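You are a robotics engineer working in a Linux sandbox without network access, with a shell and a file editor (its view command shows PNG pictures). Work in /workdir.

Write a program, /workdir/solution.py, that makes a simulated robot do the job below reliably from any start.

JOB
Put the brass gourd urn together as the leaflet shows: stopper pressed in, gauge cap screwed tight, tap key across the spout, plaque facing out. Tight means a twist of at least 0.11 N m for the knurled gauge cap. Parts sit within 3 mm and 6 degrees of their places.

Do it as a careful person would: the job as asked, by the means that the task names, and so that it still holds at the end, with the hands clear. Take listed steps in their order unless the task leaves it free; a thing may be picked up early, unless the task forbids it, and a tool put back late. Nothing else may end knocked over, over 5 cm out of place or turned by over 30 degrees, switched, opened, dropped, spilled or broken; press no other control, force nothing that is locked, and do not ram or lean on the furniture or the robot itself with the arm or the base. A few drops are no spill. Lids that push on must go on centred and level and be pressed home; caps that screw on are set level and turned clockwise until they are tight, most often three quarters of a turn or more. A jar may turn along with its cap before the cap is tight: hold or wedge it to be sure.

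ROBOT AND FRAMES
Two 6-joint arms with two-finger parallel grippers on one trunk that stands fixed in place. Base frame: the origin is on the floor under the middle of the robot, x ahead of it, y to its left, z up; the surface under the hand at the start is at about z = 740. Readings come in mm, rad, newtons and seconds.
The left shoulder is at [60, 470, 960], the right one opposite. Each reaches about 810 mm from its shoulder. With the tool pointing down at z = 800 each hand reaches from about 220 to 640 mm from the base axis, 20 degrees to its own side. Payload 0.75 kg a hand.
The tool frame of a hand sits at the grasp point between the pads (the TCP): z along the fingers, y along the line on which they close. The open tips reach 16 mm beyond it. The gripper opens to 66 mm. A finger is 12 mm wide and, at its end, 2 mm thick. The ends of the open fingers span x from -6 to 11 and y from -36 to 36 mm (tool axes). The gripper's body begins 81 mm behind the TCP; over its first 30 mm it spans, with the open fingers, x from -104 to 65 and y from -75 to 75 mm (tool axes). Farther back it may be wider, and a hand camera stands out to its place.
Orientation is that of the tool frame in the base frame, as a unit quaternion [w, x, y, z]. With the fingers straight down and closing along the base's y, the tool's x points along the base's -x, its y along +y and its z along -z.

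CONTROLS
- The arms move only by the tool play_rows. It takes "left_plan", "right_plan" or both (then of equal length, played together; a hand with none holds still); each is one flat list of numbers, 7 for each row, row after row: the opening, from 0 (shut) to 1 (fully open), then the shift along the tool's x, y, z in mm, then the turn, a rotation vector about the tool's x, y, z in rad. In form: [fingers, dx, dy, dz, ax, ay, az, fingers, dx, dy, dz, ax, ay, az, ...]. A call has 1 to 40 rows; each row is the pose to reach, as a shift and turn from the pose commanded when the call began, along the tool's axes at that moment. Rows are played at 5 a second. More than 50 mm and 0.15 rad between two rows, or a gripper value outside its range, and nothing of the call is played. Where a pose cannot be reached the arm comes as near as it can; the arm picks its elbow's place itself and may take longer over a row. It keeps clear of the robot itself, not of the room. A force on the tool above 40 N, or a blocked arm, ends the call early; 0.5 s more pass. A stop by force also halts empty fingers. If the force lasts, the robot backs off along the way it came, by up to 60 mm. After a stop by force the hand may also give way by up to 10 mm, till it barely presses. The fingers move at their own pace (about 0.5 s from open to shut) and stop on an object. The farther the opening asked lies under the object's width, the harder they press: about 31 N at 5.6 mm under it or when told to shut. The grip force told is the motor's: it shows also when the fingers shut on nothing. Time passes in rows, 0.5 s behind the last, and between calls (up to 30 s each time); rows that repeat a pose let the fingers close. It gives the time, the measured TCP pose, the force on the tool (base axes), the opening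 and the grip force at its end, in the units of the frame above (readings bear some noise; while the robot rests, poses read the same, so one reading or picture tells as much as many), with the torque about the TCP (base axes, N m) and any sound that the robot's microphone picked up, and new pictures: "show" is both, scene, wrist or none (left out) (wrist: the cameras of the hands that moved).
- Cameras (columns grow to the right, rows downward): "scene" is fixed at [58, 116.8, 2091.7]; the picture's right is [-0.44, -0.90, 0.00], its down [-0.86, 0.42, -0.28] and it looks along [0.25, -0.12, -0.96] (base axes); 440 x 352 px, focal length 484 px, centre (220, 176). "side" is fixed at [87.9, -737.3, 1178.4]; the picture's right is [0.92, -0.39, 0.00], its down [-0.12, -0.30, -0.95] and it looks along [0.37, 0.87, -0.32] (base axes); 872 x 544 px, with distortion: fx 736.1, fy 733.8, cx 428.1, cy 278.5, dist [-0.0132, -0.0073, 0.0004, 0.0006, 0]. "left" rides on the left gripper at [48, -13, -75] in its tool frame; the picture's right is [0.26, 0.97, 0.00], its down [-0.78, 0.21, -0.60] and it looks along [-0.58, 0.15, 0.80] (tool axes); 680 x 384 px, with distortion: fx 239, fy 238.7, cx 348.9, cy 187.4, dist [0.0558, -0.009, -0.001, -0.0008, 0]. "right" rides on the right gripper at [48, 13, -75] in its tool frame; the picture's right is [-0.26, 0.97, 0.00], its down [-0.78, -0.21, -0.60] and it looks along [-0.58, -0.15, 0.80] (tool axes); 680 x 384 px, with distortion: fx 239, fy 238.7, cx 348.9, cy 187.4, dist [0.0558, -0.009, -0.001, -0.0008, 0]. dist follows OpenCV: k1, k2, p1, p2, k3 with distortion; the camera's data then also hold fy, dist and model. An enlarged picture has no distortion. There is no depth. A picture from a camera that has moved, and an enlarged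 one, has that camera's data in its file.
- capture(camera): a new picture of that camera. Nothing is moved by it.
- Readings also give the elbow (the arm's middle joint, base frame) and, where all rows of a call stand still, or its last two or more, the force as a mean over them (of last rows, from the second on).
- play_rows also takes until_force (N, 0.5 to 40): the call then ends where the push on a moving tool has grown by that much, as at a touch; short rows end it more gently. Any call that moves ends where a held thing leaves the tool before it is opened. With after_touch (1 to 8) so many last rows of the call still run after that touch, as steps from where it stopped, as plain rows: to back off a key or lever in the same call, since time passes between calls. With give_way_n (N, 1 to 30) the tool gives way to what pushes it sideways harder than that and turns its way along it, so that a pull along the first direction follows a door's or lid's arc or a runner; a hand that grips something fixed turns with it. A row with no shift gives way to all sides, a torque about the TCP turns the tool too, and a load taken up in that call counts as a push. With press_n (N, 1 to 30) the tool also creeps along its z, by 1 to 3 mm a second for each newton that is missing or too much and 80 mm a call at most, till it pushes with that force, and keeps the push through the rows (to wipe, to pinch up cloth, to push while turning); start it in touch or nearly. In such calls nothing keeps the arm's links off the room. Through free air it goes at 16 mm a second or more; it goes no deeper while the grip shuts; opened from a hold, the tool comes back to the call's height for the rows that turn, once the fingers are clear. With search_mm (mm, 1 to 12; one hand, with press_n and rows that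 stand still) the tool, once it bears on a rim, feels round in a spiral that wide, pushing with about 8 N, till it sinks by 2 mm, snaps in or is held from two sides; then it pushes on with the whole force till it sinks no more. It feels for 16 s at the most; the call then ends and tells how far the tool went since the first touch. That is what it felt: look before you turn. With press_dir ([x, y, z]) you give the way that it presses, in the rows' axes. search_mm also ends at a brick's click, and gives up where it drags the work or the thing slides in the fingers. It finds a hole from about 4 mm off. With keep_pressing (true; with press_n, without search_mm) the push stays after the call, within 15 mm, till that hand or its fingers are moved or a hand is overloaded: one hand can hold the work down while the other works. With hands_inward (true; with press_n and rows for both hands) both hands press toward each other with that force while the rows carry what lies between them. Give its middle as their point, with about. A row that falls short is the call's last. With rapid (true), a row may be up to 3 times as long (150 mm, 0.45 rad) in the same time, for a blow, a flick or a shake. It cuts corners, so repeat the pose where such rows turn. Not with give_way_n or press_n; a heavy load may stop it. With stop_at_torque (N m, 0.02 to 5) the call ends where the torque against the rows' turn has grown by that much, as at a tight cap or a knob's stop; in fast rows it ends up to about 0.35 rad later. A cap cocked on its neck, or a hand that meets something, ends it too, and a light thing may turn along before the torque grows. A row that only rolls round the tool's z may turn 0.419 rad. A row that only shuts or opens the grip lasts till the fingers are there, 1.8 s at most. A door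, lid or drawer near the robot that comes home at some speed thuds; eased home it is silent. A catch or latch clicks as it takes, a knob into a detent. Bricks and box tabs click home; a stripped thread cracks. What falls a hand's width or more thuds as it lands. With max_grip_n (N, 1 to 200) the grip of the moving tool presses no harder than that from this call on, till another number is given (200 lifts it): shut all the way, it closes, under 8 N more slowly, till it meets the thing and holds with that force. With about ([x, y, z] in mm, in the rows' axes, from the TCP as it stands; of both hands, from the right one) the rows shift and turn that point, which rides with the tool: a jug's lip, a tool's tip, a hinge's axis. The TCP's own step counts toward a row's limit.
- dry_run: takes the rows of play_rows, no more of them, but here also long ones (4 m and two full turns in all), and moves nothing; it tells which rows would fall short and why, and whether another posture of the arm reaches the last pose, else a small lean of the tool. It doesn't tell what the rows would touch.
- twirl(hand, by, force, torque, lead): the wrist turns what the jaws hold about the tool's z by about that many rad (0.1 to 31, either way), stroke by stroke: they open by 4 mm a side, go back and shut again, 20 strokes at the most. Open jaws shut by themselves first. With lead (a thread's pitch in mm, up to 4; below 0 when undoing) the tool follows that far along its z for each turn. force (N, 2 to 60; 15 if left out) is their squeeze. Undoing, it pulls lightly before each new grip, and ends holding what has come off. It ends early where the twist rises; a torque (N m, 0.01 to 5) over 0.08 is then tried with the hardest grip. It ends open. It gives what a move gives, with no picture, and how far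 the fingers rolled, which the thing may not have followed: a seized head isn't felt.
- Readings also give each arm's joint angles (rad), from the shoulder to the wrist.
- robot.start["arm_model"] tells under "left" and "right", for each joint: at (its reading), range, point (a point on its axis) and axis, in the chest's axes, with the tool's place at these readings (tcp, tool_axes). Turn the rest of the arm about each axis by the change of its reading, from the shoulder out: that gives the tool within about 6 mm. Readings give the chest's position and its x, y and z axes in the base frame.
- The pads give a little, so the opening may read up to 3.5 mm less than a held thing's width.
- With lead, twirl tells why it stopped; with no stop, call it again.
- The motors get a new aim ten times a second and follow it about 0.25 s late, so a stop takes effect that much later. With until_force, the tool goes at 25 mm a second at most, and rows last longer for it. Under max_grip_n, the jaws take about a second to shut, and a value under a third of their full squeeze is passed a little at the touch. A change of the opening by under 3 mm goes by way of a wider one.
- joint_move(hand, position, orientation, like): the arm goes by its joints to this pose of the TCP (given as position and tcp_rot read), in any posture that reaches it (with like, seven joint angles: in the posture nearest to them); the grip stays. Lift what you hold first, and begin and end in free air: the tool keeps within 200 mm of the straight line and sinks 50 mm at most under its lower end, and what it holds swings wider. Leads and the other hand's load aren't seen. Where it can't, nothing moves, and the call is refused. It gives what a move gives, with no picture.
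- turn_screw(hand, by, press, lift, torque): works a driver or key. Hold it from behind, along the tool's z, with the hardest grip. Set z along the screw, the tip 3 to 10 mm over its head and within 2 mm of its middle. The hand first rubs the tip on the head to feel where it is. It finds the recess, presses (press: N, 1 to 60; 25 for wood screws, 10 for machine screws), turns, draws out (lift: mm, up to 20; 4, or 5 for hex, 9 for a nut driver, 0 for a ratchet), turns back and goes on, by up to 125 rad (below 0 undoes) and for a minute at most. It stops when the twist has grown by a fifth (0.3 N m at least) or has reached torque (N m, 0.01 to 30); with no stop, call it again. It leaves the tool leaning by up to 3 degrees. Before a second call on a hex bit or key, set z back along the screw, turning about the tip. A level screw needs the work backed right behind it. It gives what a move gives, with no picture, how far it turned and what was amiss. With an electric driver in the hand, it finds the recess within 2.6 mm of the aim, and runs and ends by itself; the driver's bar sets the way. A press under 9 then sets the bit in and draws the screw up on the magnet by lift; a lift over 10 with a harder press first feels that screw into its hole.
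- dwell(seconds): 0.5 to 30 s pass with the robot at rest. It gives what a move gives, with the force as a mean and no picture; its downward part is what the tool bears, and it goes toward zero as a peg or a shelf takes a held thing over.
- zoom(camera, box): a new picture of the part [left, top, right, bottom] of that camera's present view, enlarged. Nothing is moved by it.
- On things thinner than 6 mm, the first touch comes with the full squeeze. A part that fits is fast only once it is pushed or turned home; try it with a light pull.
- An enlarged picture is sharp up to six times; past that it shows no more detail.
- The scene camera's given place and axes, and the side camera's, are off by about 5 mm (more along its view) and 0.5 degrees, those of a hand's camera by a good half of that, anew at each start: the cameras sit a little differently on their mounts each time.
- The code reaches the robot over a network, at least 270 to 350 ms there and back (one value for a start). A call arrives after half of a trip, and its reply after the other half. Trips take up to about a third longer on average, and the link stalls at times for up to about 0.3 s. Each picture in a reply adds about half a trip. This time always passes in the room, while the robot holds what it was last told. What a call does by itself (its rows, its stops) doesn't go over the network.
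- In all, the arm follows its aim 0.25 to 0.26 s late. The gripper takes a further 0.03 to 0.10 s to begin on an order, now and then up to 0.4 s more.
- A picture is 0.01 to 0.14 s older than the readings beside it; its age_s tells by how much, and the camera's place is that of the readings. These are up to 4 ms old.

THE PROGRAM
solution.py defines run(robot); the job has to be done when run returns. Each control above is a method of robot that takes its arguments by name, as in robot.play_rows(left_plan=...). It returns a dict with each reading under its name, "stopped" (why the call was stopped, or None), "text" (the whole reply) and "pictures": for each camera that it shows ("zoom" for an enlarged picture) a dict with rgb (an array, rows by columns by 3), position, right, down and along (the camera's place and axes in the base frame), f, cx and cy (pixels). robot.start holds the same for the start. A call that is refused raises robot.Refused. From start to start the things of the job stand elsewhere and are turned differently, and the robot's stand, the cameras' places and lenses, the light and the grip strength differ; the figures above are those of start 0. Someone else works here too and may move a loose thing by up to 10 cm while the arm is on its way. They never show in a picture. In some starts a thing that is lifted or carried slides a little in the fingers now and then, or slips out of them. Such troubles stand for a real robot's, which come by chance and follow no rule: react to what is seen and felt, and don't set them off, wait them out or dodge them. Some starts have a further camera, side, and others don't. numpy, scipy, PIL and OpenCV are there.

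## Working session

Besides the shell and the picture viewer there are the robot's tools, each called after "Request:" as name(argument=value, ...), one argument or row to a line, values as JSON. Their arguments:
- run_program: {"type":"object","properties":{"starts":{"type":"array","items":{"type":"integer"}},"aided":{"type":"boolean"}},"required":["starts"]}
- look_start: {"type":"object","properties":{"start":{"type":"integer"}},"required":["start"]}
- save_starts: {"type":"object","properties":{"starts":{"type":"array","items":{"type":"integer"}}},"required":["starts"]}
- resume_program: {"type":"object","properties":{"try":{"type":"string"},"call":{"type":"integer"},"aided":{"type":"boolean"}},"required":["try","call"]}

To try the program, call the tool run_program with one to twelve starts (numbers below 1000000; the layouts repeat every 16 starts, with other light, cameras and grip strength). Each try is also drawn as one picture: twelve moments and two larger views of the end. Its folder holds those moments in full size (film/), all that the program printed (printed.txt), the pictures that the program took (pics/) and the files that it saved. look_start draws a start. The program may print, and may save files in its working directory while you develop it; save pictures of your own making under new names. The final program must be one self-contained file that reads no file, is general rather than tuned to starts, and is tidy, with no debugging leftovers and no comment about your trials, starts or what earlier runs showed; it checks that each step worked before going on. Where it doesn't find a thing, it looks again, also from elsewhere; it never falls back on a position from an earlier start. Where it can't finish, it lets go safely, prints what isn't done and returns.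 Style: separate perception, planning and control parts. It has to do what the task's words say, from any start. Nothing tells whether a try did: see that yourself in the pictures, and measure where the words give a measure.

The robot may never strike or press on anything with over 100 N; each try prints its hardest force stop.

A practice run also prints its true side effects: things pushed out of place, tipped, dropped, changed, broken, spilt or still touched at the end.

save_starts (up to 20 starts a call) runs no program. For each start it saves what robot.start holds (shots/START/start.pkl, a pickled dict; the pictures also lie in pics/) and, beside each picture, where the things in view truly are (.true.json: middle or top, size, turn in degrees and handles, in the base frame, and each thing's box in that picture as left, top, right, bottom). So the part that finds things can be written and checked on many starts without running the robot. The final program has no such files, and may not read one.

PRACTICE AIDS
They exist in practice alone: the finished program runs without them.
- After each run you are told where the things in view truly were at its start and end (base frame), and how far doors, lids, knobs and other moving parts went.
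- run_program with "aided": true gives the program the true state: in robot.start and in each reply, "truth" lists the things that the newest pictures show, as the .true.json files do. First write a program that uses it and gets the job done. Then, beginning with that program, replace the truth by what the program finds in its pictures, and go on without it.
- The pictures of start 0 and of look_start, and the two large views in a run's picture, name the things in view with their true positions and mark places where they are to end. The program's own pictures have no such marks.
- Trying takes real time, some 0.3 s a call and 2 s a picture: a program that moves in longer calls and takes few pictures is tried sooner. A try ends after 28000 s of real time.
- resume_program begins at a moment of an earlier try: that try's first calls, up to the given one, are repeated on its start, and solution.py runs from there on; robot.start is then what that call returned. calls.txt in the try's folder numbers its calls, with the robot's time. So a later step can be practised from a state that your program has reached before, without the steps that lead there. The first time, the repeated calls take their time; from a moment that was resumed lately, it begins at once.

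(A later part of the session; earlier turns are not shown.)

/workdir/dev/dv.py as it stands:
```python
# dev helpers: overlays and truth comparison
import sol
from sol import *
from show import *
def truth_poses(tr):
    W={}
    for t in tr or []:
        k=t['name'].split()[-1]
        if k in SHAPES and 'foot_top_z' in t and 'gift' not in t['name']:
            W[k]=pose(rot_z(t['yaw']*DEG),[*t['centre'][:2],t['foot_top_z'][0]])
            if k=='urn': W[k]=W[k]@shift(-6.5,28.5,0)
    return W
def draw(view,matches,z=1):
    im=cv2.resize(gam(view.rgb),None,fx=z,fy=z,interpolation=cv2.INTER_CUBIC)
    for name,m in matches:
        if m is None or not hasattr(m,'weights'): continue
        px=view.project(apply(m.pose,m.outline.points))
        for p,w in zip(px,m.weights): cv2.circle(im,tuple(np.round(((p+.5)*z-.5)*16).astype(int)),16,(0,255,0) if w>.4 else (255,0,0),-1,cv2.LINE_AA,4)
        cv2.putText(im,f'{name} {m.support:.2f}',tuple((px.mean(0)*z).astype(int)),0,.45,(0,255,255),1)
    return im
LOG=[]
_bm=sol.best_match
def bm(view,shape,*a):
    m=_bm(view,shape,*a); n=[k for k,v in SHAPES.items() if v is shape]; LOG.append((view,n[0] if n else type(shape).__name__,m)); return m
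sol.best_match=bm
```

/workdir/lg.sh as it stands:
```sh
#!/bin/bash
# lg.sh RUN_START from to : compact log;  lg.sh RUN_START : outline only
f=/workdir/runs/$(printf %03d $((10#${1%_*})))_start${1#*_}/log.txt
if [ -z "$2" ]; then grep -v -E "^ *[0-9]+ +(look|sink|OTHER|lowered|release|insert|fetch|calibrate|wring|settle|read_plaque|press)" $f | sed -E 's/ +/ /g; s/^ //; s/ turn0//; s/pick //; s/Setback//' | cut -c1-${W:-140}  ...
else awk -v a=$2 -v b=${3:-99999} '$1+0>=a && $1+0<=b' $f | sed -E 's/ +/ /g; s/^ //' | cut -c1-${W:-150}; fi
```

```bash
cd /workdir && cat src/h_*.py
```

```text
# ======================================================================
# Control: bringing a soft arm with joint friction to an exact pose
# ======================================================================


class Stopped(Exception):
    """The robot ended a move early."""


def quaternion(T):
    turn = rot_vector(T[:3, :3])
    angle = np.linalg.norm(turn)
    return [float(np.cos(angle / 2)), *map(float, np.sin(angle / 2) * unit(turn))]


class Arm:
    """Each joint rests anywhere within a friction band about its sagged aim. The band's middle
    and half-width are learned from every move, and the aims are set ahead by them."""

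    SAG = np.array([0, 3.0, 2.5, 35, 15, 60]) * 1e-3        # rad per N m
    BAND = np.array([4.8, 12, 9, 2.5, 3, 4.7]) * 1e-3       # rad
    SCATTER = np.array([1.2, 1.8, 4, 1.8, 3, 2]) * 1e-3     # rad, of the place where a joint comes to rest
    STIFFNESS = np.array([43, 265, 227, 10.4, 37, 10.4])    # N m per rad
    TOUCH = 3.0                                             # N

    def __init__(self, robot, hand):
        self.robot, self.hand, self.kinematics = robot, hand, hand.kinematics
        self.aim = self.kinematics.tool(hand.q)
        self.jaw_aim = 1.0
        self.friction = np.column_stack([np.zeros(6), self.BAND])
        self.friction_cov = np.array([np.diag([4e-3, band / 4]) ** 2 for band in self.BAND])
        self.reply, self.heard = robot.start, ""

    def take(self, reply):
        self.reply = reply
        self.heard += reply.get("heard", "")
        self.hand.read(read_joints(reply, self.hand.name, self.kinematics))
        self.hand.opening = reply[self.hand.name + "_width"]

    def offset(self, q):
        return self.SAG * self.kinematics.weight_torques(q, self.hand.load) + self.friction[:, 0]

    def play(self, aims, **options):
        for first in range(0, len(aims), 40):
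            batch, back = aims[first:first + 40], inverse(self.aim)
            plan = [float(x) for T in batch for x in (self.jaw_aim, *to_six(back @ T))]
            self.take(self.robot.play_rows(**{self.hand.name + "_plan": plan}, **options))
            self.aim = batch[-1]
            if self.reply["stopped"]:
                self.aim = self.kinematics.tool(self.hand.q - self.offset(self.hand.q))
                raise Stopped(self.reply["stopped"])

    def drive(self, aims, touching=False, **options):
        """Plays the aims, with rows put in where a step is too long, and learns from a move in free air."""
        before, rows = self.hand.q, []
        for A, B in zip([self.aim] + aims, aims):
            step = to_six(inverse(A) @ B)
            count = int(max(np.linalg.norm(step[:3]) / 45, np.linalg.norm(step[3:]) / 0.14)) + 1
            rows += [between(A, B, k / count) for k in range(1, count)] + [B]
        self.play(rows, **options)
        if not touching:
            self.learn(before)

    def learn(self, before):
        q, aimed = self.hand.q, self.kinematics.solve(self.aim, slack=0.3)
        if aimed is None:
            return
        lag, moved = q - aimed - self.offset(q), q - before
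        self.friction_cov[:, 0, 0] += (3e-4 + 1.5e-3 * min(np.abs(moved).max() / 0.2, 1)) ** 2
        for j, (cov, state) in enumerate(zip(self.friction_cov, self.friction)):
            dragged = abs(lag[j]) > state[1]
            if dragged or 0.002 < abs(moved[j]) < 0.1:
                way = -np.sign(lag[j]) if dragged else np.sign(moved[j])
                row = np.array([1, -way])
                gain = cov @ row / (row @ cov @ row + self.SCATTER[j] ** 2)
                state += gain * (lag[j] + way * state[1])
                cov -= np.outer(gain, row @ cov)
        self.friction[:, 0] = np.clip(self.friction[:, 0], -0.016, 0.016)
        self.friction[:, 1] = np.clip(self.friction[:, 1], 0.5 * self.BAND, 1.5 * self.BAND)

    def reset_aim(self):
        """Makes the robot's own aim and the one kept here agree again. In free air only."""
        try:
            self.take(self.robot.joint_move(hand=self.hand.name, position=[float(x) for x in self.aim[:3, 3]],
                                            orientation=quaternion(self.aim)))
        except self.robot.Refused:
            pass

    def travel(self, stations, pace=1.0, **options):
        """Goes through the joint readings `stations`, straight in joint space."""
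        path = [self.hand.q]
        for goal in stations:
            start, steps = path[-1], np.linspace(0, 1, 6)
            poses = [self.kinematics.tool(start + (goal - start) * s) for s in steps]
            moves = np.array([to_six(inverse(A) @ B) for A, B in zip(poses, poses[1:])])
            size = 5 * max(np.linalg.norm(moves[:, :3], axis=1).max() / 38,
                           np.linalg.norm(moves[:, 3:], axis=1).max() / 0.12, np.abs(goal - start).max() / 0.8)
            count = int(size / pace) + 1
            path += [start + (goal - start) * k / count for k in range(1, count + 1)]
        path.insert(-1, 0.25 * path[-2] + 0.75 * path[-1])
        aims, pull = [], np.zeros(6)
        for before, q in zip(path, path[1:]):
            pull = np.clip(pull + 3 * (q - before), -self.friction[:, 1], self.friction[:, 1])
            aims.append(self.kinematics.tool(q - self.offset(q) + pull))
        self.drive(aims + aims[-1:], **options)

    def slide(self, point, goal, step=5.0, touching=False, pushing=False):
        """Shifts the tool without a turn, so that `point` (tool's axes) goes straight to `goal`; tells whether it
        got most of the way. When `pushing`, it adds to the push that it already has."""
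        before, q, aim, band = self.hand.q, self.hand.q, self.aim, self.friction[:, 1]
        start, aims, push = apply(self.hand.pose, point), [], np.zeros(6)
        count = int(np.linalg.norm(goal - start) / step) + 2
        for k in range(1, count + 1):
            aimed = self.kinematics.solve(aim, slack=0.3)
            if aimed is None:
                break
            twists, here = self.kinematics.twists(q), apply(self.hand.pose_at(q), point)
            speeds = twists[:3] + np.cross(twists[3:].T, here).T
            per_shift = np.linalg.inv(self.kinematics.twists(aimed))[:, :3]
            lag, wanted, move = aimed + self.offset(q) - q, start + (goal - start) * k / count - here, np.zeros(3)
            if pushing and k == 1:
                push = lag - np.clip(lag, -band, band)
            for _ in range(200):
                pull = lag - push + per_shift @ move
                change = pull - np.clip(pull, -band, band)
                miss = wanted - speeds @ change
                if miss @ miss < 0.15 ** 2:
                    break
                move += 0.6 * miss
            q, aim = q + change, shift(*move) @ aim
            aims.append(aim)
        self.drive(aims, touching=True)
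        went = (apply(self.hand.pose, point) - start) @ (goal - start) > 0.7 * np.sum((goal - start) ** 2)
        if not touching or went and not pushing:
            self.learn(before)
        return went

    def sink(self, point, goal):
        """Slides down in short steps, until the point is at the goal or the tool is borne up."""
        stalls = 0
        for _ in range(int((apply(self.hand.pose, point) - goal)[2] / 9) + 4):
            height = (apply(self.hand.pose, point) - goal)[2]
            if height < 1.2 or stalls > 2 or stalls and self.borne(point) > self.TOUCH:
                break
            below = goal + (height - height / np.ceil(height / 9)) * UP
            stalls = 0 if self.slide(point, below, step=4, touching=True, pushing=stalls > 0) else stalls + 1

    def settle(self, point, goal, within=0.7, tries=7):
        """Slides until the point is at the goal, less exactly in height; gives what is left of the way."""
        miss = goal - apply(self.hand.pose, point)
        for attempt in range(tries):
            slack = 1 + 0.1 * attempt
            if np.linalg.norm(miss[:2]) < within * slack and abs(miss[2]) < 1.5 * slack:
                break
            self.slide(point, goal - 0.4 * np.clip(miss[2], -2.5, 2.5) * UP)
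            miss = goal - apply(self.hand.pose, point)
        return miss

    def torques(self, point, force):
        """What a force (N) at `point` comes to at the joints (N m)."""
        place = apply(self.kinematics.tool(self.hand.q), point)
        return self.kinematics.twists(self.hand.q).T @ np.append(force, np.cross(place, force)) / 1000

    def borne(self, point):
        """The upward force at `point`, by how far the joints give way beyond their friction."""
        q, aimed = self.hand.q, self.kinematics.solve(self.aim, slack=0.3)
        if aimed is None:
            return 0.0
        give = self.torques(point, UP) / self.STIFFNESS
        weights = give / (self.BAND ** 2 + self.SCATTER ** 2 + 4e-3 ** 2)
        return weights @ (q - aimed - self.offset(q) - np.sign(give) * self.friction[:, 1]) / (weights @ give)

    def bear(self, point, force, rows=6):
        """Goes over to bearing with the force (N) at `point` on what the tool touches."""
        q, ahead = self.hand.q, self.torques(point, force) / self.STIFFNESS
        aim = self.kinematics.tool(q - self.offset(q) + ahead + np.clip(ahead, -self.friction[:, 1], self.friction[:, 1]))
        self.drive([between(self.aim, aim, min(k / rows, 1)) for k in range(1, rows + 2)], touching=True)

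    def twist(self):
        """The torque (N m) about the upright with which a gripped thing resists a clockwise turn."""
        along = self.hand.pose[:3, 2]
        return np.dot(self.reply[self.hand.name + "_moment"], along) / along[2]

    def wait(self):
        self.take(self.robot.dwell(seconds=0.6))

    def jaws(self, opening, force=200):
        self.jaw_aim = float(np.clip(opening / FULL_OPENING, 0, 1))
        self.play([self.aim] * 3, max_grip_n=force)
        return self.hand.opening
```

```bash
cd /workdir && cat src/i_*.py
```

```text
# ======================================================================
# Control II: picking, setting down and turning, each checked by eye
# ======================================================================

CAP_GRIP_FORCE = 28             # N: the pads slip at well over twice the twist that is asked for
CAP_LEAD = 1.35 / (2 * np.pi)   # mm per rad
CAP_LOW = 1.7                   # mm above its seat: from here on the cap may come tight
FIRM_TWIST = 0.22               # N m, with the wrist's friction


class Setback(Exception):
    """A step did not work out; the job goes on from a new look at the things."""


class Handling:
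    def __init__(self, robot):
        self.eyes = Eyes(robot)
        self.planner, self.things, self.urn = Planner(self.eyes), self.eyes.things, self.eyes.things["urn"]
        self.arms = {hand: Arm(robot, hand) for hand in self.eyes.hands.values()}

    def other(self, hand):
        return next(other for other in self.arms if other is not hand)

    def seat(self, part):
        return self.urn.pose @ part.seat

    def height_of(self, part):
        """How far the part is above its seat."""
        return (inverse(self.seat(part)) @ self.things[part.name].pose)[2, 3]

    # ---------------------------------------------------------------- moving about

    def go(self, hand, T):
        """Takes the tool to T through free air, with the other arm out of the way."""
        self.rest(self.other(hand))
        self.follow(hand, T)

    def follow(self, hand, T):
        stations = self.planner.route(hand, T)
        if stations is None:
            raise Setback(f"the {hand.name} hand has no free way")
        self.arms[hand].travel(stations, pace=0.7 if hand.held else 1.0)

    def rest(self, hand):
        if np.linalg.norm((hand.pose - rest_pose(hand))[:3, 3]) > 35:
            self.follow(hand, rest_pose(hand))
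            self.arms[hand].reset_aim()

    def align(self, hand, T, point, within=0.7, turned=1.3 * DEG):
        """Brings the tool to the nearby pose T, exactly for `point` (tool's axes). Tells how far off it was."""
        arm, goal = self.arms[hand], apply(T, point)
        way = np.linalg.norm((goal - apply(hand.pose, point)) * (1, 1, 0.5))
        if np.linalg.norm(to_six(inverse(T) @ hand.pose)[3:]) > turned:
            stay = max(apply(hand.pose, point)[2] - goal[2], 2)
            q = hand.joints_for(raised(T, stay), slack=0.15)
            if q is None:
                raise Setback(f"the {hand.name} hand does not reach")
            arm.travel([q], pace=0.4)
            way += 3
        arm.settle(point, goal, within)
        return way

    def lift(self, hand, height):
        self.arms[hand].slide(PAD, apply(hand.pose, PAD) + height * UP, step=6)

    def see(self, hand, *things, about=None, twice=False):
        """Measures the things with the hand's camera, and with the other hand's where that fails or
        `twice` asks for it. The first has to show; the others may be hidden."""
        points = things[0].cloud() if about is None else np.vstack([things[0].cloud(), about])
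        seen = self.eyes.look(hand, things, points)
        for watcher, zoom in ((self.other(hand), points), (hand, None)):
            if seen[0] and False not in seen and (watcher is hand or not (twice or None in seen)):
                break
            again = self.eyes.look(watcher, things, zoom)
            seen = [first or (first if second is None else second) for first, second in zip(seen, again)]
        for thing, shows in zip(things, seen):
            if shows is False or (shows is None and thing is things[0]):
                thing.doubts += 1
                raise Setback(f"the {thing.name} is not where it should be")

    # ---------------------------------------------------------------- gripping

    def reach_for(self, thing, hold):
        """Puts the open fingers round the thing."""
        hand, arm = hold.hand, self.arms[hold.hand]
        clear = thing.cloud()[:, 2].max() - apply(thing.pose @ hold.grasp, PAD)[2] + 17
        if abs(hand.opening - hold.grip.opening) > 2:
            arm.jaws(hold.grip.opening)
        self.go(hand, raised(thing.pose @ hold.grasp, clear + 14))
        spare = (hold.grip.opening - hold.grip.width) / 2
        for attempt in range(4):
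            self.see(hand, thing, twice=attempt == 0)
            if self.align(hand, raised(thing.pose @ hold.grasp, clear), PAD, within=min(spare / 4, 1.5)) < 4:
                break
        arm.slide(PAD, apply(thing.pose @ hold.grasp, PAD) + 1.5 * UP, touching=True)
        self.close_in(thing, hold)

    def close_in(self, thing, hold):
        """Centres the open fingers, which are already round the thing."""
        self.see(hold.hand, thing)
        miss = self.arms[hold.hand].settle(PAD, apply(thing.pose @ hold.grasp, PAD) + 0.5 * UP, within=1.0, tries=5)
        if np.linalg.norm(miss) > 4.5:
            raise Setback(f"the fingers do not get round the {thing.name}")

    def pinch(self, thing, hold, force=200):
        width = self.arms[hold.hand].jaws(0, force)
        if not hold.grip.width - 6 < width < hold.grip.width + 3:
            self.arms[hold.hand].jaws(hold.grip.opening)
            thing.doubts += 1
            raise Setback(f"the fingers missed the {thing.name}")

    def pick(self, part, hold):
        thing, hand = self.things[part.name], hold.hand
        out = self.way_out(part)
        self.reach_for(thing, hold)
        self.pinch(thing, hold)
        self.eyes.gripped(thing, hand, hold.grip)
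        self.lift(hand, out + 18)
        hand.strain()
        self.see(hand, thing, twice=True)

    def way_out(self, part):
        """How far the part has to rise to be free of what it stands in."""
        parent = self.things[part.name].parent
        return max(part.mouths[0].height - self.height_of(part), 0) if parent is self.urn else 18 * isinstance(parent, Thing)

    def release(self, hand, in_urn=False):
        thing = hand.held
        self.arms[hand].jaws(hand.grip.opening)
        self.eyes.released(hand, in_urn)
        self.withdraw(hand, thing)

    def withdraw(self, hand, thing):
        """Takes the open fingers up off the thing, and looks how it stands."""
        self.lift(hand, thing.cloud()[:, 2].max() - apply(hand.pose, PAD)[2] + 20)
        self.see(hand, thing, *[self.urn] * (thing.parent is self.urn), twice=True)

    # ---------------------------------------------------------------- setting down

    def watch(self, hand, place, guides, twice=False):
        self.see(hand, hand.held, *guides, about=place[:3, 3] + 30 * np.vstack([np.eye(3), -np.eye(3)]), twice=twice)

    def hover(self, hand, aim, guides=()):
        """Brings the held thing's foot exactly to the pose that `aim` gives after each look."""
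        thing = hand.held
        for _ in range(5):
            self.watch(hand, aim(), guides, twice=bool(guides))
            if self.align(hand, aim() @ inverse(thing.local), thing.local[:3, 3]) < 2.5:
                return

    def lower(self, hand, aim, height, guides=(), led=False, beyond=0.0):
        """Lowers the held thing to `height` above the pose that `aim` gives. Tells how much higher it stays."""
        thing, arm = hand.held, self.arms[hand]
        steered = np.array([0, 0, hand.grip.height if led else 0])
        while True:
            above = thing.pose[2, 3] - aim()[2, 3] - height
            stage = above - 24 if above > 36 else 6 if above > 12 else -beyond
            arm.sink(apply(thing.local, steered), aim()[:3, 3] + steered + (height + stage) * UP)
            hand.strain(0.7)
            self.watch(hand, aim(), guides)
            left = thing.pose[2, 3] - aim()[2, 3] - height
            if stage <= 0 or left > stage + 4:
                return left

    def insert(self, hand, part):
        """Guides the held part through its mouths down to its seat."""
        thing = hand.held
        way = self.planner.way_in(hand, part, hand.grip, self.seat(part))
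        if way is None:
            raise Setback(f"the {part.name} cannot be put in as it is held")

        def aim_for(mouth, aside=np.zeros(3)):
            T, guide = shift(*aside) @ self.seat(part) @ way, self.things[mouth.guide]
            if guide is not self.urn:
                T[:2, 3] += (apply(guide.pose, (0, 0, guide.shape.high[2])) - self.seat(part)[:3, 3])[:2]
            return T

        self.go(hand, raised(aim_for(part.mouths[0]), part.mouths[0].height + 22) @ inverse(thing.local))
        for mouth, following in itertools.zip_longest(part.mouths, part.mouths[1:]):
            guides = [self.things[mouth.guide]]
            for attempt in range(5):
                aim = partial(aim_for, mouth, 1.6 * (attempt > 1) * rot_z(2.1 * attempt)[0])
                self.hover(hand, lambda: raised(aim(), mouth.height + 4), guides)
                inside = max(mouth.height - 5, part.proud)
                through = self.lower(hand, aim, inside, guides, beyond=1.5) < min(mouth.height - inside - 1.5, 3)
                if through and following:
                    through = self.lower(hand, aim, following.height + 6, guides, mouth.snug) < 4
                elif through:
                    through = self.lower(hand, aim, part.proud, guides, mouth.snug, beyond=2.5) < 1.8
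                if through:
                    break
                self.lift(hand, max(aim()[2, 3] + mouth.height + 6 - thing.pose[2, 3], 3))
                hand.strain()
            else:
                raise Setback(f"the {part.name} does not go in")

    def press(self, hand):
        """Pushes the held stopper down, harder and harder; tells whether it snapped in."""
        arm, foot = self.arms[hand], hand.held.local[:3, 3]
        for force in (6, 11, 17, 24):
            if "snap" not in arm.heard:
                arm.bear(foot, -force * UP)
        arm.bear(foot, -1.0 * UP)
        hand.strain()
        return "snap" in arm.heard

    def set_aside(self, hand, spot):
        """Stands the held part on the table."""
        thing = hand.held
        way = self.planner.way_in(hand, loose(PARTS[thing.name]), hand.grip, spot)
        if way is None:
            raise Setback(f"the {thing.name} cannot be set down as it is held")
        self.go(hand, raised(spot @ way, 20) @ inverse(thing.local))
        self.hover(hand, lambda: raised(spot @ way, 10))
        self.lower(hand, lambda: spot @ way, 0, beyond=3)
        self.release(hand)

    # ---------------------------------------------------------------- turning

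    def swing(self, hand, T, axis, start, end, pace=0.6):
        """Takes the tool through the poses T turned from angle to angle about the upright through `axis`."""
        angles = np.linspace(start, end, int(abs(end - start) / (6 * DEG)) + 2)[1:]
        stations = [hand.joints_for(shift(*axis) @ spin(angle) @ shift(*-axis) @ T, slack=0.15) for angle in angles]
        stations = list(itertools.takewhile(lambda q: q is not None, stations))
        if stations:
            self.arms[hand].travel(stations, pace, touching=True)

    def turn_urn(self, angle):
        """One stroke of turning the urn on the spot, by its neck."""
        hold = self.planner.stroke("urn", NECK_GRIP, self.planner.poses(), angle)
        if hold.hand is None:
            raise Setback("no hand can turn the urn")
        self.reach_for(self.urn, hold)
        self.pinch(self.urn, hold)
        self.eyes.gripped(self.urn, hold.hand, hold.grip)
        self.swing(hold.hand, hold.hand.pose, self.urn.pose[:3, 3], 0, hold.turn)
        self.release(hold.hand)

    def wring(self, hold):
        """One clockwise stroke on the cap, cut short once it resists. Gives the angle gone and the highest twist."""
        hand, twists = hold.hand, []
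        T, axis = raised(hand.pose, -1.0), self.things["cap"].pose[:3, 3]
        low = self.height_of(PARTS["cap"]) < CAP_LOW
        angles = np.linspace(0, hold.turn, int(abs(hold.turn) / (22 * DEG if low else 65 * DEG)) + 2)
        for start, end in zip(angles, angles[1:]):
            self.swing(hand, T, axis, start, end)
            twists.append(self.arms[hand].twist())
            if np.sum(np.array(twists) > FIRM_TWIST) >= 2:
                break
        return end, max(twists)

    def screw_cap(self):
        """Turns the cap, stroke by stroke, until it is down on its collar and resists; tells whether it got there."""
        part, cap = PARTS["cap"], self.things["cap"]
        hold = self.planner.stroke("cap", part.grips[0], self.planner.poses(), -120 * DEG)
        if hold.hand is None:
            raise Setback("no hand can turn the cap")
        hand, firm_strokes, turned, turned_low = hold.hand, 0, 0.0, 0.0
        self.reach_for(cap, hold)
        while True:
            self.pinch(cap, hold, CAP_GRIP_FORCE)
            angle, twist = self.wring(hold)
            self.arms[hand].jaws(hold.grip.opening)
            self.eyes.wrung(hand, 3 if twist > FIRM_TWIST else 1)
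            if twist > FIRM_TWIST:
                self.see(hand, cap, self.urn, twice=True)
            low, turned = self.height_of(part) < CAP_LOW, turned - angle
            turned_low -= low * angle
            firm_strokes = firm_strokes + 1 if low and twist > FIRM_TWIST else 0
            tight = firm_strokes >= 3 or turned_low * CAP_LEAD > 1.7 * CAP_LOW
            if tight or not low and self.height_of(part) > part.proud + 1.5 - 0.6 * CAP_LEAD * turned:
                break
            self.swing(hand, cap.pose @ hold.grasp, cap.pose[:3, 3], angle, 0, pace=1.0)
            self.close_in(cap, hold)
        self.withdraw(hand, cap)
        return tight
```

```bash
cd /workdir && cat src/j_*.py; cat dev/rig.py; cat dev/t_run.py; cat dev/t_turn.py
```

```text
# ======================================================================
# The job: what to do next, from what is seen
# ======================================================================

MOST_SETBACKS, MOST_TRIES = 30, 8


class GiveUp(Exception):
    """The job cannot be finished."""


class Job(Handling):
    def __init__(self, robot):
        super().__init__(robot)
        self.troubles = Setback, Stopped, robot.Refused
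        self.setbacks, self.shaken = 0, False
        self.started = self.calibrated = False
        self.turn_left = None               # how far the urn still has to be turned
        self.snapped, self.done = False, []
        self.tries = dict.fromkeys(PARTS, 0)

    # ---------------------------------------------------------------- taking stock

    def begin(self):
        for hand, arm in self.arms.items():
            up = hand.kinematics.solve(raised(hand.pose, max(1060 - hand.pose[2, 3], 0)), slack=0.1)
            arm.travel([q for q in (up, hand.kinematics.solve(rest_pose(hand))) if q is not None])
            arm.reset_aim()
        self.started = True

    def survey(self):
        """Looks at all things from above, and searches for those that are not where they were."""
        for hand in self.arms:
            self.rest(hand)
        view = self.eyes.from_above()
        for name in LOOKS:
            thing = self.things[name]
            if thing in self.eyes.known() and not isinstance(thing.parent, Hand) and thing.parent is not self.urn:
                shows = self.eyes.check(view, thing)
                if thing.parent is self.eyes.table or thing.doubts:
                    thing.known = (bool(shows) or shows is None and not thing.doubts) and thing.doubts < 2
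        missing = [name for name in LOOKS if not self.things[name].known and not self.eyes.find_again(view, name)]
        self.eyes.note_clutter(view)
        if "urn" in missing and len(self.done) < 4 or self.urn.doubts:
            self.turn_left, self.urn.doubts = None, 0
        for name in missing:
            self.search(name)

    def search(self, name):
        """Looks for a thing with the hands' cameras, beginning where it was last seen."""
        last = self.things[name].pose[:2, 3]
        for spot in sorted(table_grid(150, (330, 660, -250, 360)), key=lambda spot: np.linalg.norm(spot[:2] - last)):
            for hand in self.arms:
                toward = spot - hand.kinematics.shoulder
                T = self.planner.vantage(hand, spot, np.arctan2(toward[1], toward[0]), 25 * DEG, 380)
                if T is not None:
                    self.go(hand, T)
                    if self.eyes.find(self.eyes.from_hand(hand), name, around(spot, 130)):
                        return
        raise GiveUp(f"the {name} is nowhere to be seen")

    def calibrate(self):
        """Shows each hand's camera the table from some sides, which tells how its arm and it are really set."""
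        for hand in self.arms:
            self.eyes.look(hand)
            middle = self.urn.pose[:3, 3] + 70 * UP
            for turn, tilt in ((-25, 42), (25, 18)):
                toward = middle - hand.kinematics.shoulder
                T = self.planner.vantage(hand, middle, np.arctan2(toward[1], toward[0]) + turn * DEG, tilt * DEG, 330)
                if T is not None:
                    self.go(hand, T)
                    self.eyes.look(hand)
        self.calibrated = True

    def read_plaque(self):
        """Looks at a face of the plaque until it is clear which side bears the text."""
        plaque = self.things["plaque"]
        normal = heading(plaque.pose) + np.pi / 2
        for aside, tilt, hand, face in itertools.product((35, -35, 55, -55, 0), (25, 10, 40), self.arms, (0, np.pi)):
            if self.eyes.lettering >= 1:
                return
            T = self.planner.vantage(hand, apply(plaque.pose, (0, 0, 24)), normal + face + aside * DEG, tilt * DEG, 170)
            if T is not None:
                self.go(hand, T)
                self.see(hand, plaque)

    def inspect(self, part):
        """Measures a part in its seat afresh, from several sides. One that does not show has to be searched for."""
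        thing, sightings = self.things[part.name], []
        self.eyes.seat(thing, thing.pose, sure=False)
        top = apply(self.seat(part), (0, 0, thing.shape.high[2]))
        for (turn, tilt), hand in itertools.product(((0, 45), (30, 30), (-30, 30), (0, 15), (60, 20), (-60, 20)), self.arms):
            toward = top - hand.kinematics.shoulder
            T = self.planner.vantage(hand, top, np.arctan2(toward[1], toward[0]) + turn * DEG, tilt * DEG, 190)
            if T is not None and len(sightings) < 3:
                self.go(hand, T)
                if self.eyes.look(hand, [self.urn], self.urn.cloud()) == [False]:
                    self.urn.doubts += 1
                    raise Setback("the urn is not where it should be")
                sightings += [shows for shows in self.eyes.look(hand, [thing], thing.cloud()) if shows is not None]
        if sum(sightings) <= len(sightings) / 2:
            self.eyes.mislaid(thing)
        thing.doubts = 0

    def free_hands(self):
        """After a setback: finds out what the hands still hold, and takes them clear."""
        for hand, arm in self.arms.items():
            arm.wait()
            if hand.held is self.urn or hand.held and hand.opening < hand.grip.width - 7:
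                arm.jaws(hand.grip.opening)
                self.eyes.lost(hand)
            elif not hand.held and arm.jaw_aim == 0:
                arm.jaws(hand.opening + 16)
            hand.strain()
        for hand in self.arms:
            for _ in range(7):
                if self.planner.is_clear(hand):
                    break
                self.lift(hand, 25)

    def seated(self, part):
        """Whether the part stands in its seat, if not yet pressed or screwed home."""
        thing = self.things[part.name]
        off = inverse(part.seat) @ thing.local
        middle = apply(off, thing.shape.centre) - thing.shape.centre
        turn = 0 if thing.shape.round else wrap(heading(off), np.pi if part.name == "key" else 2 * np.pi)
        return (thing.parent is self.urn and np.linalg.norm(middle[:2]) < 2.4 and middle[2] < part.proud + 2
                and np.hypot(lean(off), turn) < 4.8 * DEG)

    # ---------------------------------------------------------------- steps

    def face_urn(self):
        """A step toward turning the urn so that the hands reach all round its belly."""
        poses = self.planner.poses()
        for name in self.planner.in_the_way(self.turn_left):
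            if name in PARTS:
                after = {**poses, "urn": poses["urn"] @ spin(self.turn_left)}
                _, hold, spot = self.planner.detour(PARTS[name], after, after, keep_off=140)
                if hold.hand:
                    self.pick(PARTS[name], hold)
                    return self.set_aside(hold.hand, spot)
        try:
            self.turn_urn(self.turn_left)
        finally:
            self.turn_left -= wrap(heading(self.urn.pose) - heading(poses["urn"]))

    def fetch(self, part):
        """Takes the part up so that it can be fitted, or stands it where that will be possible."""
        self.tries[part.name] += 1
        if self.tries[part.name] > MOST_TRIES:
            raise GiveUp(f"the {part.name} cannot be fitted")
        if part.name == "plaque":
            self.read_plaque()
        poses = self.planner.poses()
        hold = self.planner.transfer(part, poses[part.name], self.seat(part), poses, poses)
        if hold.quality < 0.35 and self.tries[part.name] < MOST_TRIES - 2:
            quality, first, spot = self.planner.detour(part, poses, poses)
            if quality > hold.quality + 0.1:
                self.pick(part, first)
                return self.set_aside(first.hand, spot)
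        if hold.hand is None:
            raise Setback(f"no hand can fit the {part.name}")
        self.pick(part, hold)

    def fit(self, hand, part):
        self.arms[hand].heard = ""
        self.insert(hand, part)
        if part.name == "stopper":
            self.snapped = self.press(hand)
        self.release(hand, in_urn=True)

    def finish(self, part):
        """Checks a part that has been put in, and screws it home if it is the cap. One that is amiss is fitted anew."""
        thing = self.things[part.name]
        if thing.doubts or not self.seated(part):
            self.inspect(part)
        if not thing.known:
            return
        if not self.seated(part) or part.name == "stopper" and not self.snapped and self.height_of(part) > 0.8:
            self.fetch(part)
        elif part.name != "cap" or self.screw_cap():
            self.done.append(part.name)
            thing.mishap = None
        elif self.height_of(part) > part.proud - 0.7:
            self.fetch(part)
        else:
            raise Setback("the cap does not come tight")

    def put_down(self, hand):
        """Stands what the hand holds on the table."""
        part = PARTS[hand.held.name]
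        for spot in self.planner.free_spots(part.name):
            for turn in [0] if hand.held.shape.round else np.arange(8) * np.pi / 4:
                if self.planner.way_in(hand, loose(part), hand.grip, spot @ spin(turn)) is not None:
                    return self.set_aside(hand, spot @ spin(turn))
        raise Setback(f"there is no place for the {part.name}")

    def advance(self):
        """Does the next step."""
        part, holder = list(PARTS.values())[len(self.done)], next((hand for hand in self.arms if hand.held), None)
        if not self.started:
            self.begin()
        elif self.shaken:
            self.free_hands()
            self.survey()
            self.shaken = False
        elif not all(thing.known for thing in self.things.values()):
            self.survey()
        elif not self.calibrated:
            self.calibrate()
        elif self.turn_left is None:
            self.turn_left = self.planner.urn_turn() if "dome" not in self.done else 0.0
        elif holder and (abs(self.turn_left) > 6 * DEG or holder.held.name != part.name
                         or self.planner.way_in(holder, part, holder.grip, self.seat(part)) is None):
            self.put_down(holder)
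        elif holder:
            self.fit(holder, part)
        elif self.things[part.name].parent is self.urn:
            self.finish(part)
        elif abs(self.turn_left) > 6 * DEG:
            self.face_urn()
        else:
            self.fetch(part)

    def leave(self):
        """Stands down what the hands may hold, and takes them away."""
        for _ in range(3):
            try:
                if self.shaken:
                    self.free_hands()
                for hand in sorted(self.arms, key=lambda hand: not hand.held):
                    if hand.held:
                        self.put_down(hand)
                    self.rest(hand)
                return
            except self.troubles:
                self.shaken = True

    def work(self):
        while len(self.done) < len(PARTS) and self.setbacks < MOST_SETBACKS:
            try:
                self.advance()
            except self.troubles as trouble:
                print("Setback:", trouble)
                self.setbacks, self.shaken, self.planner.whim = self.setbacks + 1, True, 0.25
            except GiveUp as reason:
                print("Giving up:", reason)
                break
        self.leave()
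        left = [name for name in PARTS if name not in self.done]
        print("Not done: " + ", ".join(left) if left else "The urn is put together.")


def run(robot):
    Job(robot).work()
# dev wrapper: logging, overlays, checkpoints, recording for replay
import sys; sys.path.insert(0,'/workdir/dev')
import sol
from sol import *
import dv, pickle, os, time, json, traceback, functools
np.set_printoptions(suppress=True,precision=1,linewidth=220)
OUT=open('log.txt','w',buffering=1) if '/runs/' in os.getcwd() else sys.stdout
class S: active=None; calls=0; depth=0; job=None; truth={}; t=0; views=0; ops=[]; inside=0; record=True; overlays=True; fresh={}
def log(*a): print(f'{S.calls:4d} '+' '*S.depth+' '.join(' '.join(map(str,a)).split()).replace('[ ','[').replace(' ]',']'),file=OUT)
class Rec:
    def __init__(s,r): s._r=r; s.start=r.start; s.Refused=r.Refused
    def __getattr__(s,n):
        if n.startswith('_'): raise AttributeError(n)
        def f(**k):
            S.calls+=1; r=getattr(s._r,n)(**k); S.t=r.get('t',S.t)
            if r.get('truth'):
                S.fresh={t['name'].split()[-1]:t for t in r['truth'] if 'gift' not in t['name']}; S.truth.update(S.fresh)
            if n in('zoom','capture'):
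                (key,p),=r['pictures'].items(); f=os.path.abspath(f'p{S.calls:04d}.png'); cv2.imwrite(f,p['rgb'],[cv2.IMWRITE_PNG_COMPRESSION,1])
                S.ops.append(('pic',S.calls,key,f,{a:b for a,b in p.items() if a!='rgb'},S.fresh if r.get('truth') else {}))
            if r.get('stopped'): log('STOPPED',r['stopped'])
            extra={k:v for k,v in r.items() if any(w in k for w in ('sound','short','heard'))}
            if extra: log('EXTRA',extra)
            return r
        return f
    def __getstate__(s): return dict(start={k:v for k,v in s.start.items()})
    def __setstate__(s,d): s.__dict__.update(d)
def six(T): v=to_six(T); return f'{v[:3]}{v[3:]/DEG}'
def flush():
    by={}
    for v,n,m in dv.LOG: by.setdefault(id(v),(v,[]))[1].append((n,m))
    for v,ms in by.values() if S.overlays else ():
        cv2.imwrite(f'{S.overlays if isinstance(S.overlays,str) else "."}/v{S.calls:04d}.jpg',dv.draw(v,ms)[...,::-1])
    txt=' '.join(f'{n}{m.support:.2f}'.replace('0.','.')+'!'*m.moved if m else f'{n}-' for _,n,m in dv.LOG); dv.LOG.clear(); return txt
def wrapm(cls,name,after=None,quiet=False):
    f=getattr(cls,name)
    @functools.wraps(f)
    def g(self,*a,**k):
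        if not quiet: log(name,*[getattr(x,'name',None) or (f'{x.hand.name} q{x.quality:.2f} tilt{np.arccos(-x.grasp[2,2])/DEG:.0f} turn{x.turn/DEG:.0f}' if isinstance(x,Hold) and x.hand else f'{x:.2f}' if isinstance(x,float) else '') for x in a]); S.depth+=1
        try: r=f(self,*a,**k)
        except Exception as e:
            if not quiet and not getattr(e,'told',0): log('!!',repr(e)); e.told=1
            raise
        finally: S.depth-=not quiet
        if after: after(self,r,*a,**k)
        return r
    setattr(cls,name,g)
def enc(x):
    if isinstance(x,Thing): return ('T',x.name)
    if isinstance(x,Hand): return ('H',x.name)
    if isinstance(x,View): return ('V',)
    if isinstance(x,(list,tuple)) and (not x or isinstance(x[0],Thing)): return ('L',[t.name for t in x])
    return ('X',x)
def record(cls,name):
    raw=cls.__dict__[name]; static=isinstance(raw,staticmethod); f=getattr(cls,name)
    def g(self,*a,**k):
        if not S.inside and S.record: S.ops.append(('op',S.calls,name,enc(self) if cls is Hand else None,[enc(x) for x in a],{n:enc(x) for n,x in k.items()}))
        S.inside+=1
        try: return f(*a,**k) if static else f(self,*a,**k)
        finally: S.inside-=1
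    setattr(cls,name,g)
def true_centre(t):
    c=np.array(t['centre'],float)
    return c-rot_z(t['yaw']*DEG)@(6.5,-28.5,74) if t['name'].endswith('urn') else c
def error(E,t):
    """estimate minus truth, relative to the urn where near it"""
    if t.name not in S.fresh or 'urn' not in S.truth or t.name not in PARTS: return None
    c=apply(t.pose,(0,0,t.shape.high[2]/2)); u=E.things['urn'].pose[:3,3]
    return (c-u)-(true_centre(S.fresh[t.name])-true_centre(S.truth['urn'])) if np.linalg.norm((c-u)[:2])<125 else None
def rel(E,t):
    p=PARTS.get(t.name)
    if not p: return ''
    D=inverse(E.things['urn'].pose@p.seat)@t.pose; s=''
    if np.linalg.norm(D[:2,3])<25: s=f' seat{D[:3,3]}{np.round(to_six(D)[3:]/DEG if not t.shape.round else (D[:2,2]/DEG)).astype(int)}'
    if isinstance(t.parent,Hand): s+=f' in{np.round(apply(t.local,(0,0,t.parent.grip.height))-PAD).astype(int)} t{np.arctan2(-t.local[0,2],-t.local[2,2])/DEG:.0f}/{t.local[1,2]/DEG:.0f}'
    e=error(E,t)
    return s+('' if e is None else f' e{e}')
def after_look(E,r,hand,wanted=(),points=None):
    b=getattr(S,'before',None); d=to_six(inverse(b)@hand.pose)
    log('look' if not wanted or hand is S.active else 'OTHER',flush(),f'dH{np.linalg.norm(d[:3]):.1f}',rel(E,wanted[0]) if wanted else '')
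def after_pic(E,r,hand,*a,**k): S.before=hand.pose.copy()
for n in('look','gripped','released','lost','mislaid','seat','wrung','from_above','check','find','note_clutter'): record(Eyes,n)
record(Hand,'strain')
wrapm(Arm,'take',lambda A,r,*a: S.ops.append(('take',S.calls,A.hand.name,A.hand.q.copy(),A.hand.opening)),True)
wrapm(Eyes,'look',after_look,True); wrapm(Eyes,'from_hand',after_pic,True)
wrapm(Eyes,'find',lambda E,r,v,n,*a,**k: log('find',n,r,E.things[n].pose[:3,3],' '.join(f'{m.support:.2f}' for _,_,m in dv.LOG[-5:] if m)) if not r or S.calls>40 else None,True)
wrapm(Eyes,'note_clutter',lambda *a: log('above',flush()) if S.calls>40 else flush(),True)
wrapm(Thing,'turn_round',lambda *a: log('plaque turned round'),True)
wrapm(Arm,'settle',lambda A,r,*a,**k: log('settle',r) if np.linalg.norm(r[:2])>1.2 or abs(r[2])>2.4 else None,True)
for n in ('pick','pinch','insert','release','set_aside','turn_urn','press','screw_cap','free_hands','inspect','leave','survey','fetch','put_down','search','read_plaque','calibrate'):
    if hasattr(Job,n) and n!='pinch': wrapm(Job,n)
_see=Job.see
def see(self,hand,*a,**k): S.active=hand; return _see(self,hand,*a,**k)
Job.see=see
wrapm(Job,'lower',lambda J,r,*a,**k: log(f'lowered {r:.1f}'),True)
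_sink=Arm.sink
def sink(A,point,goal):
    tr=[]; f=lambda: tr.append(f'{(apply(A.hand.pose,point)-goal)[2]:.0f}:{A.borne(point):.1f}'); f()
    def slide(*a,**k): r=Arm.slide(A,*a,**k); f(); return r
    A.slide=slide
    try: _sink(A,point,goal)
    finally: del A.slide; log('sink',*tr)
Arm.sink=sink
wrapm(Job,'finish',lambda J,r,p: log('DONE',p.name,rel(J.eyes,J.things[p.name])) if p.name in J.done else None,True)
wrapm(Job,'wring',lambda J,r,h: log(f'wring {r[1]*100:.0f} {r[0]/DEG:.0f} h{J.height_of(PARTS["cap"]):.1f}',f'true{(S.truth["cap"]["yaw"]-S.truth["urn"]["yaw"])%360:.0f}' if 'cap' in S.truth else ''),True)
wrapm(Job,'pinch',lambda J,r,t,h,*a: log('pinched',t.name,h.hand.opening) if abs(h.hand.opening-h.grip.width)>2.5 else None,True)
wrapm(Planner,'urn_turn',lambda P,r: log(f'urn_turn {r/DEG:.0f}'),True)
_adv=Job.advance
def advance(self):
    pickle.dump((self,S.calls,S.ops,S.truth),open(f'state_{S.calls}.pkl','wb'))
    if S.calls>=S.stop or self.setbacks>=S.patience or S.until(self): log('dev stop'); raise KeyboardInterrupt
    try: return _adv(self)
    except Exception as e:
        if not getattr(e,'told',0): log('!!',repr(e))
        raise
Job.advance=advance
def load(robot,path):
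    job,S.calls,S.ops,S.truth=pickle.load(open(path,'rb')); r=job.eyes.robot; r._r=robot; r.Refused=robot.Refused
    for t in job.things.values(): t.shape=SHAPES[t.name]
    return job
def main(robot,state=None,stop=99999,patience=5,until=lambda job: False,before=None):
    job=load(robot,state) if state else Job(Rec(robot)); t=time.time(); S.stop,S.patience,S.until=stop,job.setbacks+patience,until
    if before: before(job)
    try: job.work()
    except KeyboardInterrupt: pass
    except Exception: traceback.print_exc(file=OUT); print(traceback.format_exc()[-120:])
    pickle.dump((job.eyes.robot.start,S.ops),open('ops.pkl','wb'))
    log('end',f'sim {S.t} real {time.time()-t:.0f} setbacks {job.setbacks} left',[p for p in PARTS if p not in job.done]); return job
import sys; sys.path.insert(0,'/workdir/dev')
import rig
def run(robot): rig.main(robot)
import sys; sys.path.insert(0,'/workdir/dev')
import rig
from rig import *
def run(robot):
    job=load(robot,'/workdir/runs/037_start0/state_30.pkl'); urn=job.urn
    grip=Grip(146,60)
    hold=job.planner.stroke('urn',grip,job.planner.poses(),100*DEG); hand=hold.hand; arm=job.arms[hand]
    job.reach_for(urn,hold); job.pinch(urn,hold)
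    def show(tag):
        job.eyes.from_hand(job.other(hand),urn.cloud()); t=S.truth['urn']; T=hand.pose
        log(tag,apply(T,PAD),hand.opening,f'b{np.arctan2(T[1,2],T[0,2])/DEG:.0f} t{np.arccos(-T[2,2])/DEG:.0f}','F',np.round(arm.reply[hand.name+'_ft_force']),'urn',true_centre(t),t['yaw'])
    show('pinched'); T0=hand.pose.copy(); axis=urn.pose[:3,3]; a=0
    for f in (3,5,7,9):
        hand.load=f/9.81
        job.swing(hand,raised(T0,0),axis,a,a+20*DEG); a+=20*DEG; show(f'load{f}')
    hand.load=0; arm.bear(PAD,-0.5*UP); arm.jaws(66); job.lift(hand,30); show('end')
```

```bash
cd /workdir && ./lg.sh 37_0 | head -60; cat res.sh; cat dev/tp1.py; cat dev/tp2.py; cat sub.py; ls runs/037_start0/*.pkl
```

```text
4 survey|30 urn_turn 117|30 turn_urn 2.04|44 STOPPED stopped in row 23 (left hand): the held thing left the tool; the commanded pose is now the measured one|44 !! Stopped('stopped in row 23 (left hand): the held thing left the tool; the commanded pose is now the measured one')|44 free_hands|47 survey|62 find urn True [488.4 25.4 740.] 0.59 0.86 0.87 0.84 0.72|62 above leaflet.78 dome.85 rack.90 stand.80 basket.78 disc.84 stem.81 stopper.66 cap.59 key.86 tube.87 plaque.84 urn.72|62 turn_urn 1.10|77 STOPPED stopped in row 24 (left hand): the held thing left the tool; the commanded pose is now the measured one|77 !! Stopped('stopped in row 24 (left hand): the held thing left the tool; the commanded pose is now the measured one')|77 free_hands|80 survey|95 find urn True [483.9 38.6 740.] 0.61 0.85 0.87 0.83 0.72|95 above leaflet.76 dome.85 rack.90 stand.79 basket.78 disc.84 stem.81 stopper.66 cap.61 key.85 tube.87 plaque.83 urn.72|95 stem left q0.90 tilt32|172 DONE stem seat[-0.4 1.6 -0.1][0 0] e[0.6 0.3 0.4]|172 basket left q0.91 tilt23|229 DONE basket seat[-0.3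 0.8 0.2][0 0] e[0.4 0.9 0.7]|229 disc left q0.91 tilt28|270 DONE disc seat[-0.8 1.9 0.3][0 0] e[1.2 0.1 0.8]|270 dome right q0.61 tilt45|342 DONE dome seat[0.2 -1.6 0.3][0 0] e[0. 2.1 0.3]|342 stopper right q0.78 tilt45|375 EXTRA {'heard': 'snap'}|380 DONE stopper seat[0.4 -1.4 0.6][0 0] e[0.1 1.9 -0.1]|380 key left q0.57 tilt28|421 DONE key seat[-0.1 0.8 -0.1][0 0 -1] e[-0.3 -0. 0.2]|421 tube right q0.89 tilt38|477 DONE tube seat[0.1 -0.6 0.5][0 0] e[0.1 -1.6 0.6]|477 cap right q0.94 tilt28|523 screw_cap|625 DONE cap seat[-0. -0. 0.2][0 0] e[-0.5 -0.2 -0.3]|629 plaque turned round|631 plaque left q0.58 tilt28|728 DONE plaque seat[0.2 1.7 -0.6][0 0 0] e[-0.4 -0.9 -1.9]|728 leave|730 end sim 1220.7 real 1449 setbacks 2 left []
#!/bin/bash
# res.sh RUN_START CALL [python kwargs]: make solution.py resume from that checkpoint
d=/workdir/runs/$(printf %03d $((10#${1%_*})))_start${1#*_}
ls $d/state_$2.pkl >/dev/null || ls $d | grep state | tr '\n' ' '
cat > /workdir/dev/t_res.py <<F
import sys; sys.path.insert(0,'/workdir/dev')
import rig
def run(robot): rig.main(robot,'$d/state_$2.pkl',$3)
F
cd /workdir; python build.py t_res; basename $d
from dv import *
from feas import layout
from truth import load_truth
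import time
np.set_printoptions(suppress=True,precision=1,linewidth=200)
def world(s):
    class R: start=pickle.load(open(f'/workdir/shots/{s}/start.pkl','rb'))
    E=Eyes(R); W=layout(s); T=load_truth(s)
    t=T.get('gourd urn leaflet')
    W['leaflet']=pose(rot_z((t['yaw']+90)*DEG),(*t['centre'][:2],740))@shift(-76,0,0) if t else shift(W['stand'][0,3]+380,W['stand'][1,3]-50,740)
    for n,X in W.items(): E.things[n].put(E.table,X,np.zeros(6)); E.things[n].known=True
    for h,st in HOLDERS.items():
        for n in st: E.things[n].hand_to(E.things[h])
    for h in E.hands.values(): h.read(h.kinematics.solve(rest_pose(h)))
    x0,y0=W['stand'][:2,3]
    E.clutter=np.array([(x0+x,y0+y,752) for x in range(20,320,5) for y in range(215,280,5)],float)
    pts=np.vstack([t.cloud() for t in E.known()]); E.ground=pts[pts[:,2]<748,:2]
    return E,W
def tag(h):
    return f"{h.hand.name[0]}{h.quality:.2f}/t{np.arccos(-h.grasp[2,2])/DEG:.0f}".replace('0.','.') if h.hand else 'NONE'
def sketch(W,k=.5,extra=()):
    im=np.full((int(600*k),int(700*k),3),255,np.uint8)
    for n,T in list(W.items())+list(extra):
        p=apply(T,SHAPES[n].cloud); im[np.clip(((800-p[:,0])*k).astype(int),0,im.shape[0]-1),np.clip(((380-p[:,1])*k).astype(int),0,im.shape[1]-1)]=(0,0,0) if W[n] is T else (0,0,255)
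    return im
if __name__=='__main__':
  ims=[]
  for s in range(16):
    E,W=world(s); im=sketch(W,.45); cv2.putText(im,f'L{s}',(3,260),0,.5,(255,0,0)); ims.append(np.pad(im,((1,1),(1,1),(0,0))))
  cv2.imwrite('/tmp/m.png',np.vstack([np.hstack(ims[k:k+4]) for k in range(0,16,4)]))
from tp1 import *
def detail(P,W,urn):
    poses={**W,'urn':urn}; out=[]
    for part in PARTS.values():
        seat=urn@part.seat
        if part.seat[:2,3].any():
            d=P.transfer(part,W[part.name],seat,{**poses,'urn':W['urn']},poses).quality
            r=P.transfer(part,seat,seat,poses,poses).quality if d<.55 else 0
            out.append(f'{min(int(d*10),9)}' if d>=.8*r else 'abcdefghij'[min(int(r*10),9)])
        poses[part.name]=seat
    return ''.join(out)+f':{abs(P.stroke("cap",PARTS["cap"].grips[0],poses,-90*DEG).turn)/DEG/10:.0f}'
for s in map(int,sys.argv[1:]):
    E,W=world(s); P=Planner(E); t=time.time()
    turns=range(-160,181,20) if s in(0,1,9,11,14) else (-24,-12,0,12,24)
    print(f'L{s}',' '.join(f'{a}={detail(P,W,W["urn"]@spin(a*DEG))}' for a in turns),f'{time.time()-t:.0f}s',flush=True)
def sub(f,a,b):
    f='/workdir/src/'+{n[0]:n for n in __import__('os').listdir('/workdir/src') if n.endswith('.py')}[f] if len(f)==1 else f
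    s=open(f).read(); assert s.count(a)==1,(f,a,s.count(a)); open(f,'w').write(s.replace(a,b))
def between(f,a,z,b):
    f='/workdir/src/'+{n[0]:n for n in __import__('os').listdir('/workdir/src') if n.endswith('.py')}[f] if len(f)==1 else f
    s=open(f).read(); assert s.count(a)==1,(f,a,s.count(a)); i=s.index(a); j=s.index(z,i+1) if z else len(s); open(f,'w').write(s[:i]+b+s[j:])
runs/037_start0/ops.pkl
runs/037_start0/state_0.pkl
runs/037_start0/state_113.pkl
runs/037_start0/state_172.pkl
runs/037_start0/state_18.pkl
runs/037_start0/state_188.pkl
runs/037_start0/state_229.pkl
runs/037_start0/state_244.pkl
runs/037_start0/state_270.pkl
runs/037_start0/state_290.pkl
runs/037_start0/state_30.pkl
runs/037_start0/state_342.pkl
runs/037_start0/state_359.pkl
runs/037_start0/state_380.pkl
runs/037_start0/state_396.pkl
runs/037_start0/state_4.pkl
runs/037_start0/state_421.pkl
runs/037_start0/state_439.pkl
runs/037_start0/state_44.pkl
runs/037_start0/state_477.pkl
runs/037_start0/state_493.pkl
runs/037_start0/state_523.pkl
runs/037_start0/state_62.pkl
runs/037_start0/state_625.pkl
runs/037_start0/state_644.pkl
runs/037_start0/state_728.pkl
runs/037_start0/state_77.pkl
runs/037_start0/state_95.pkl
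```

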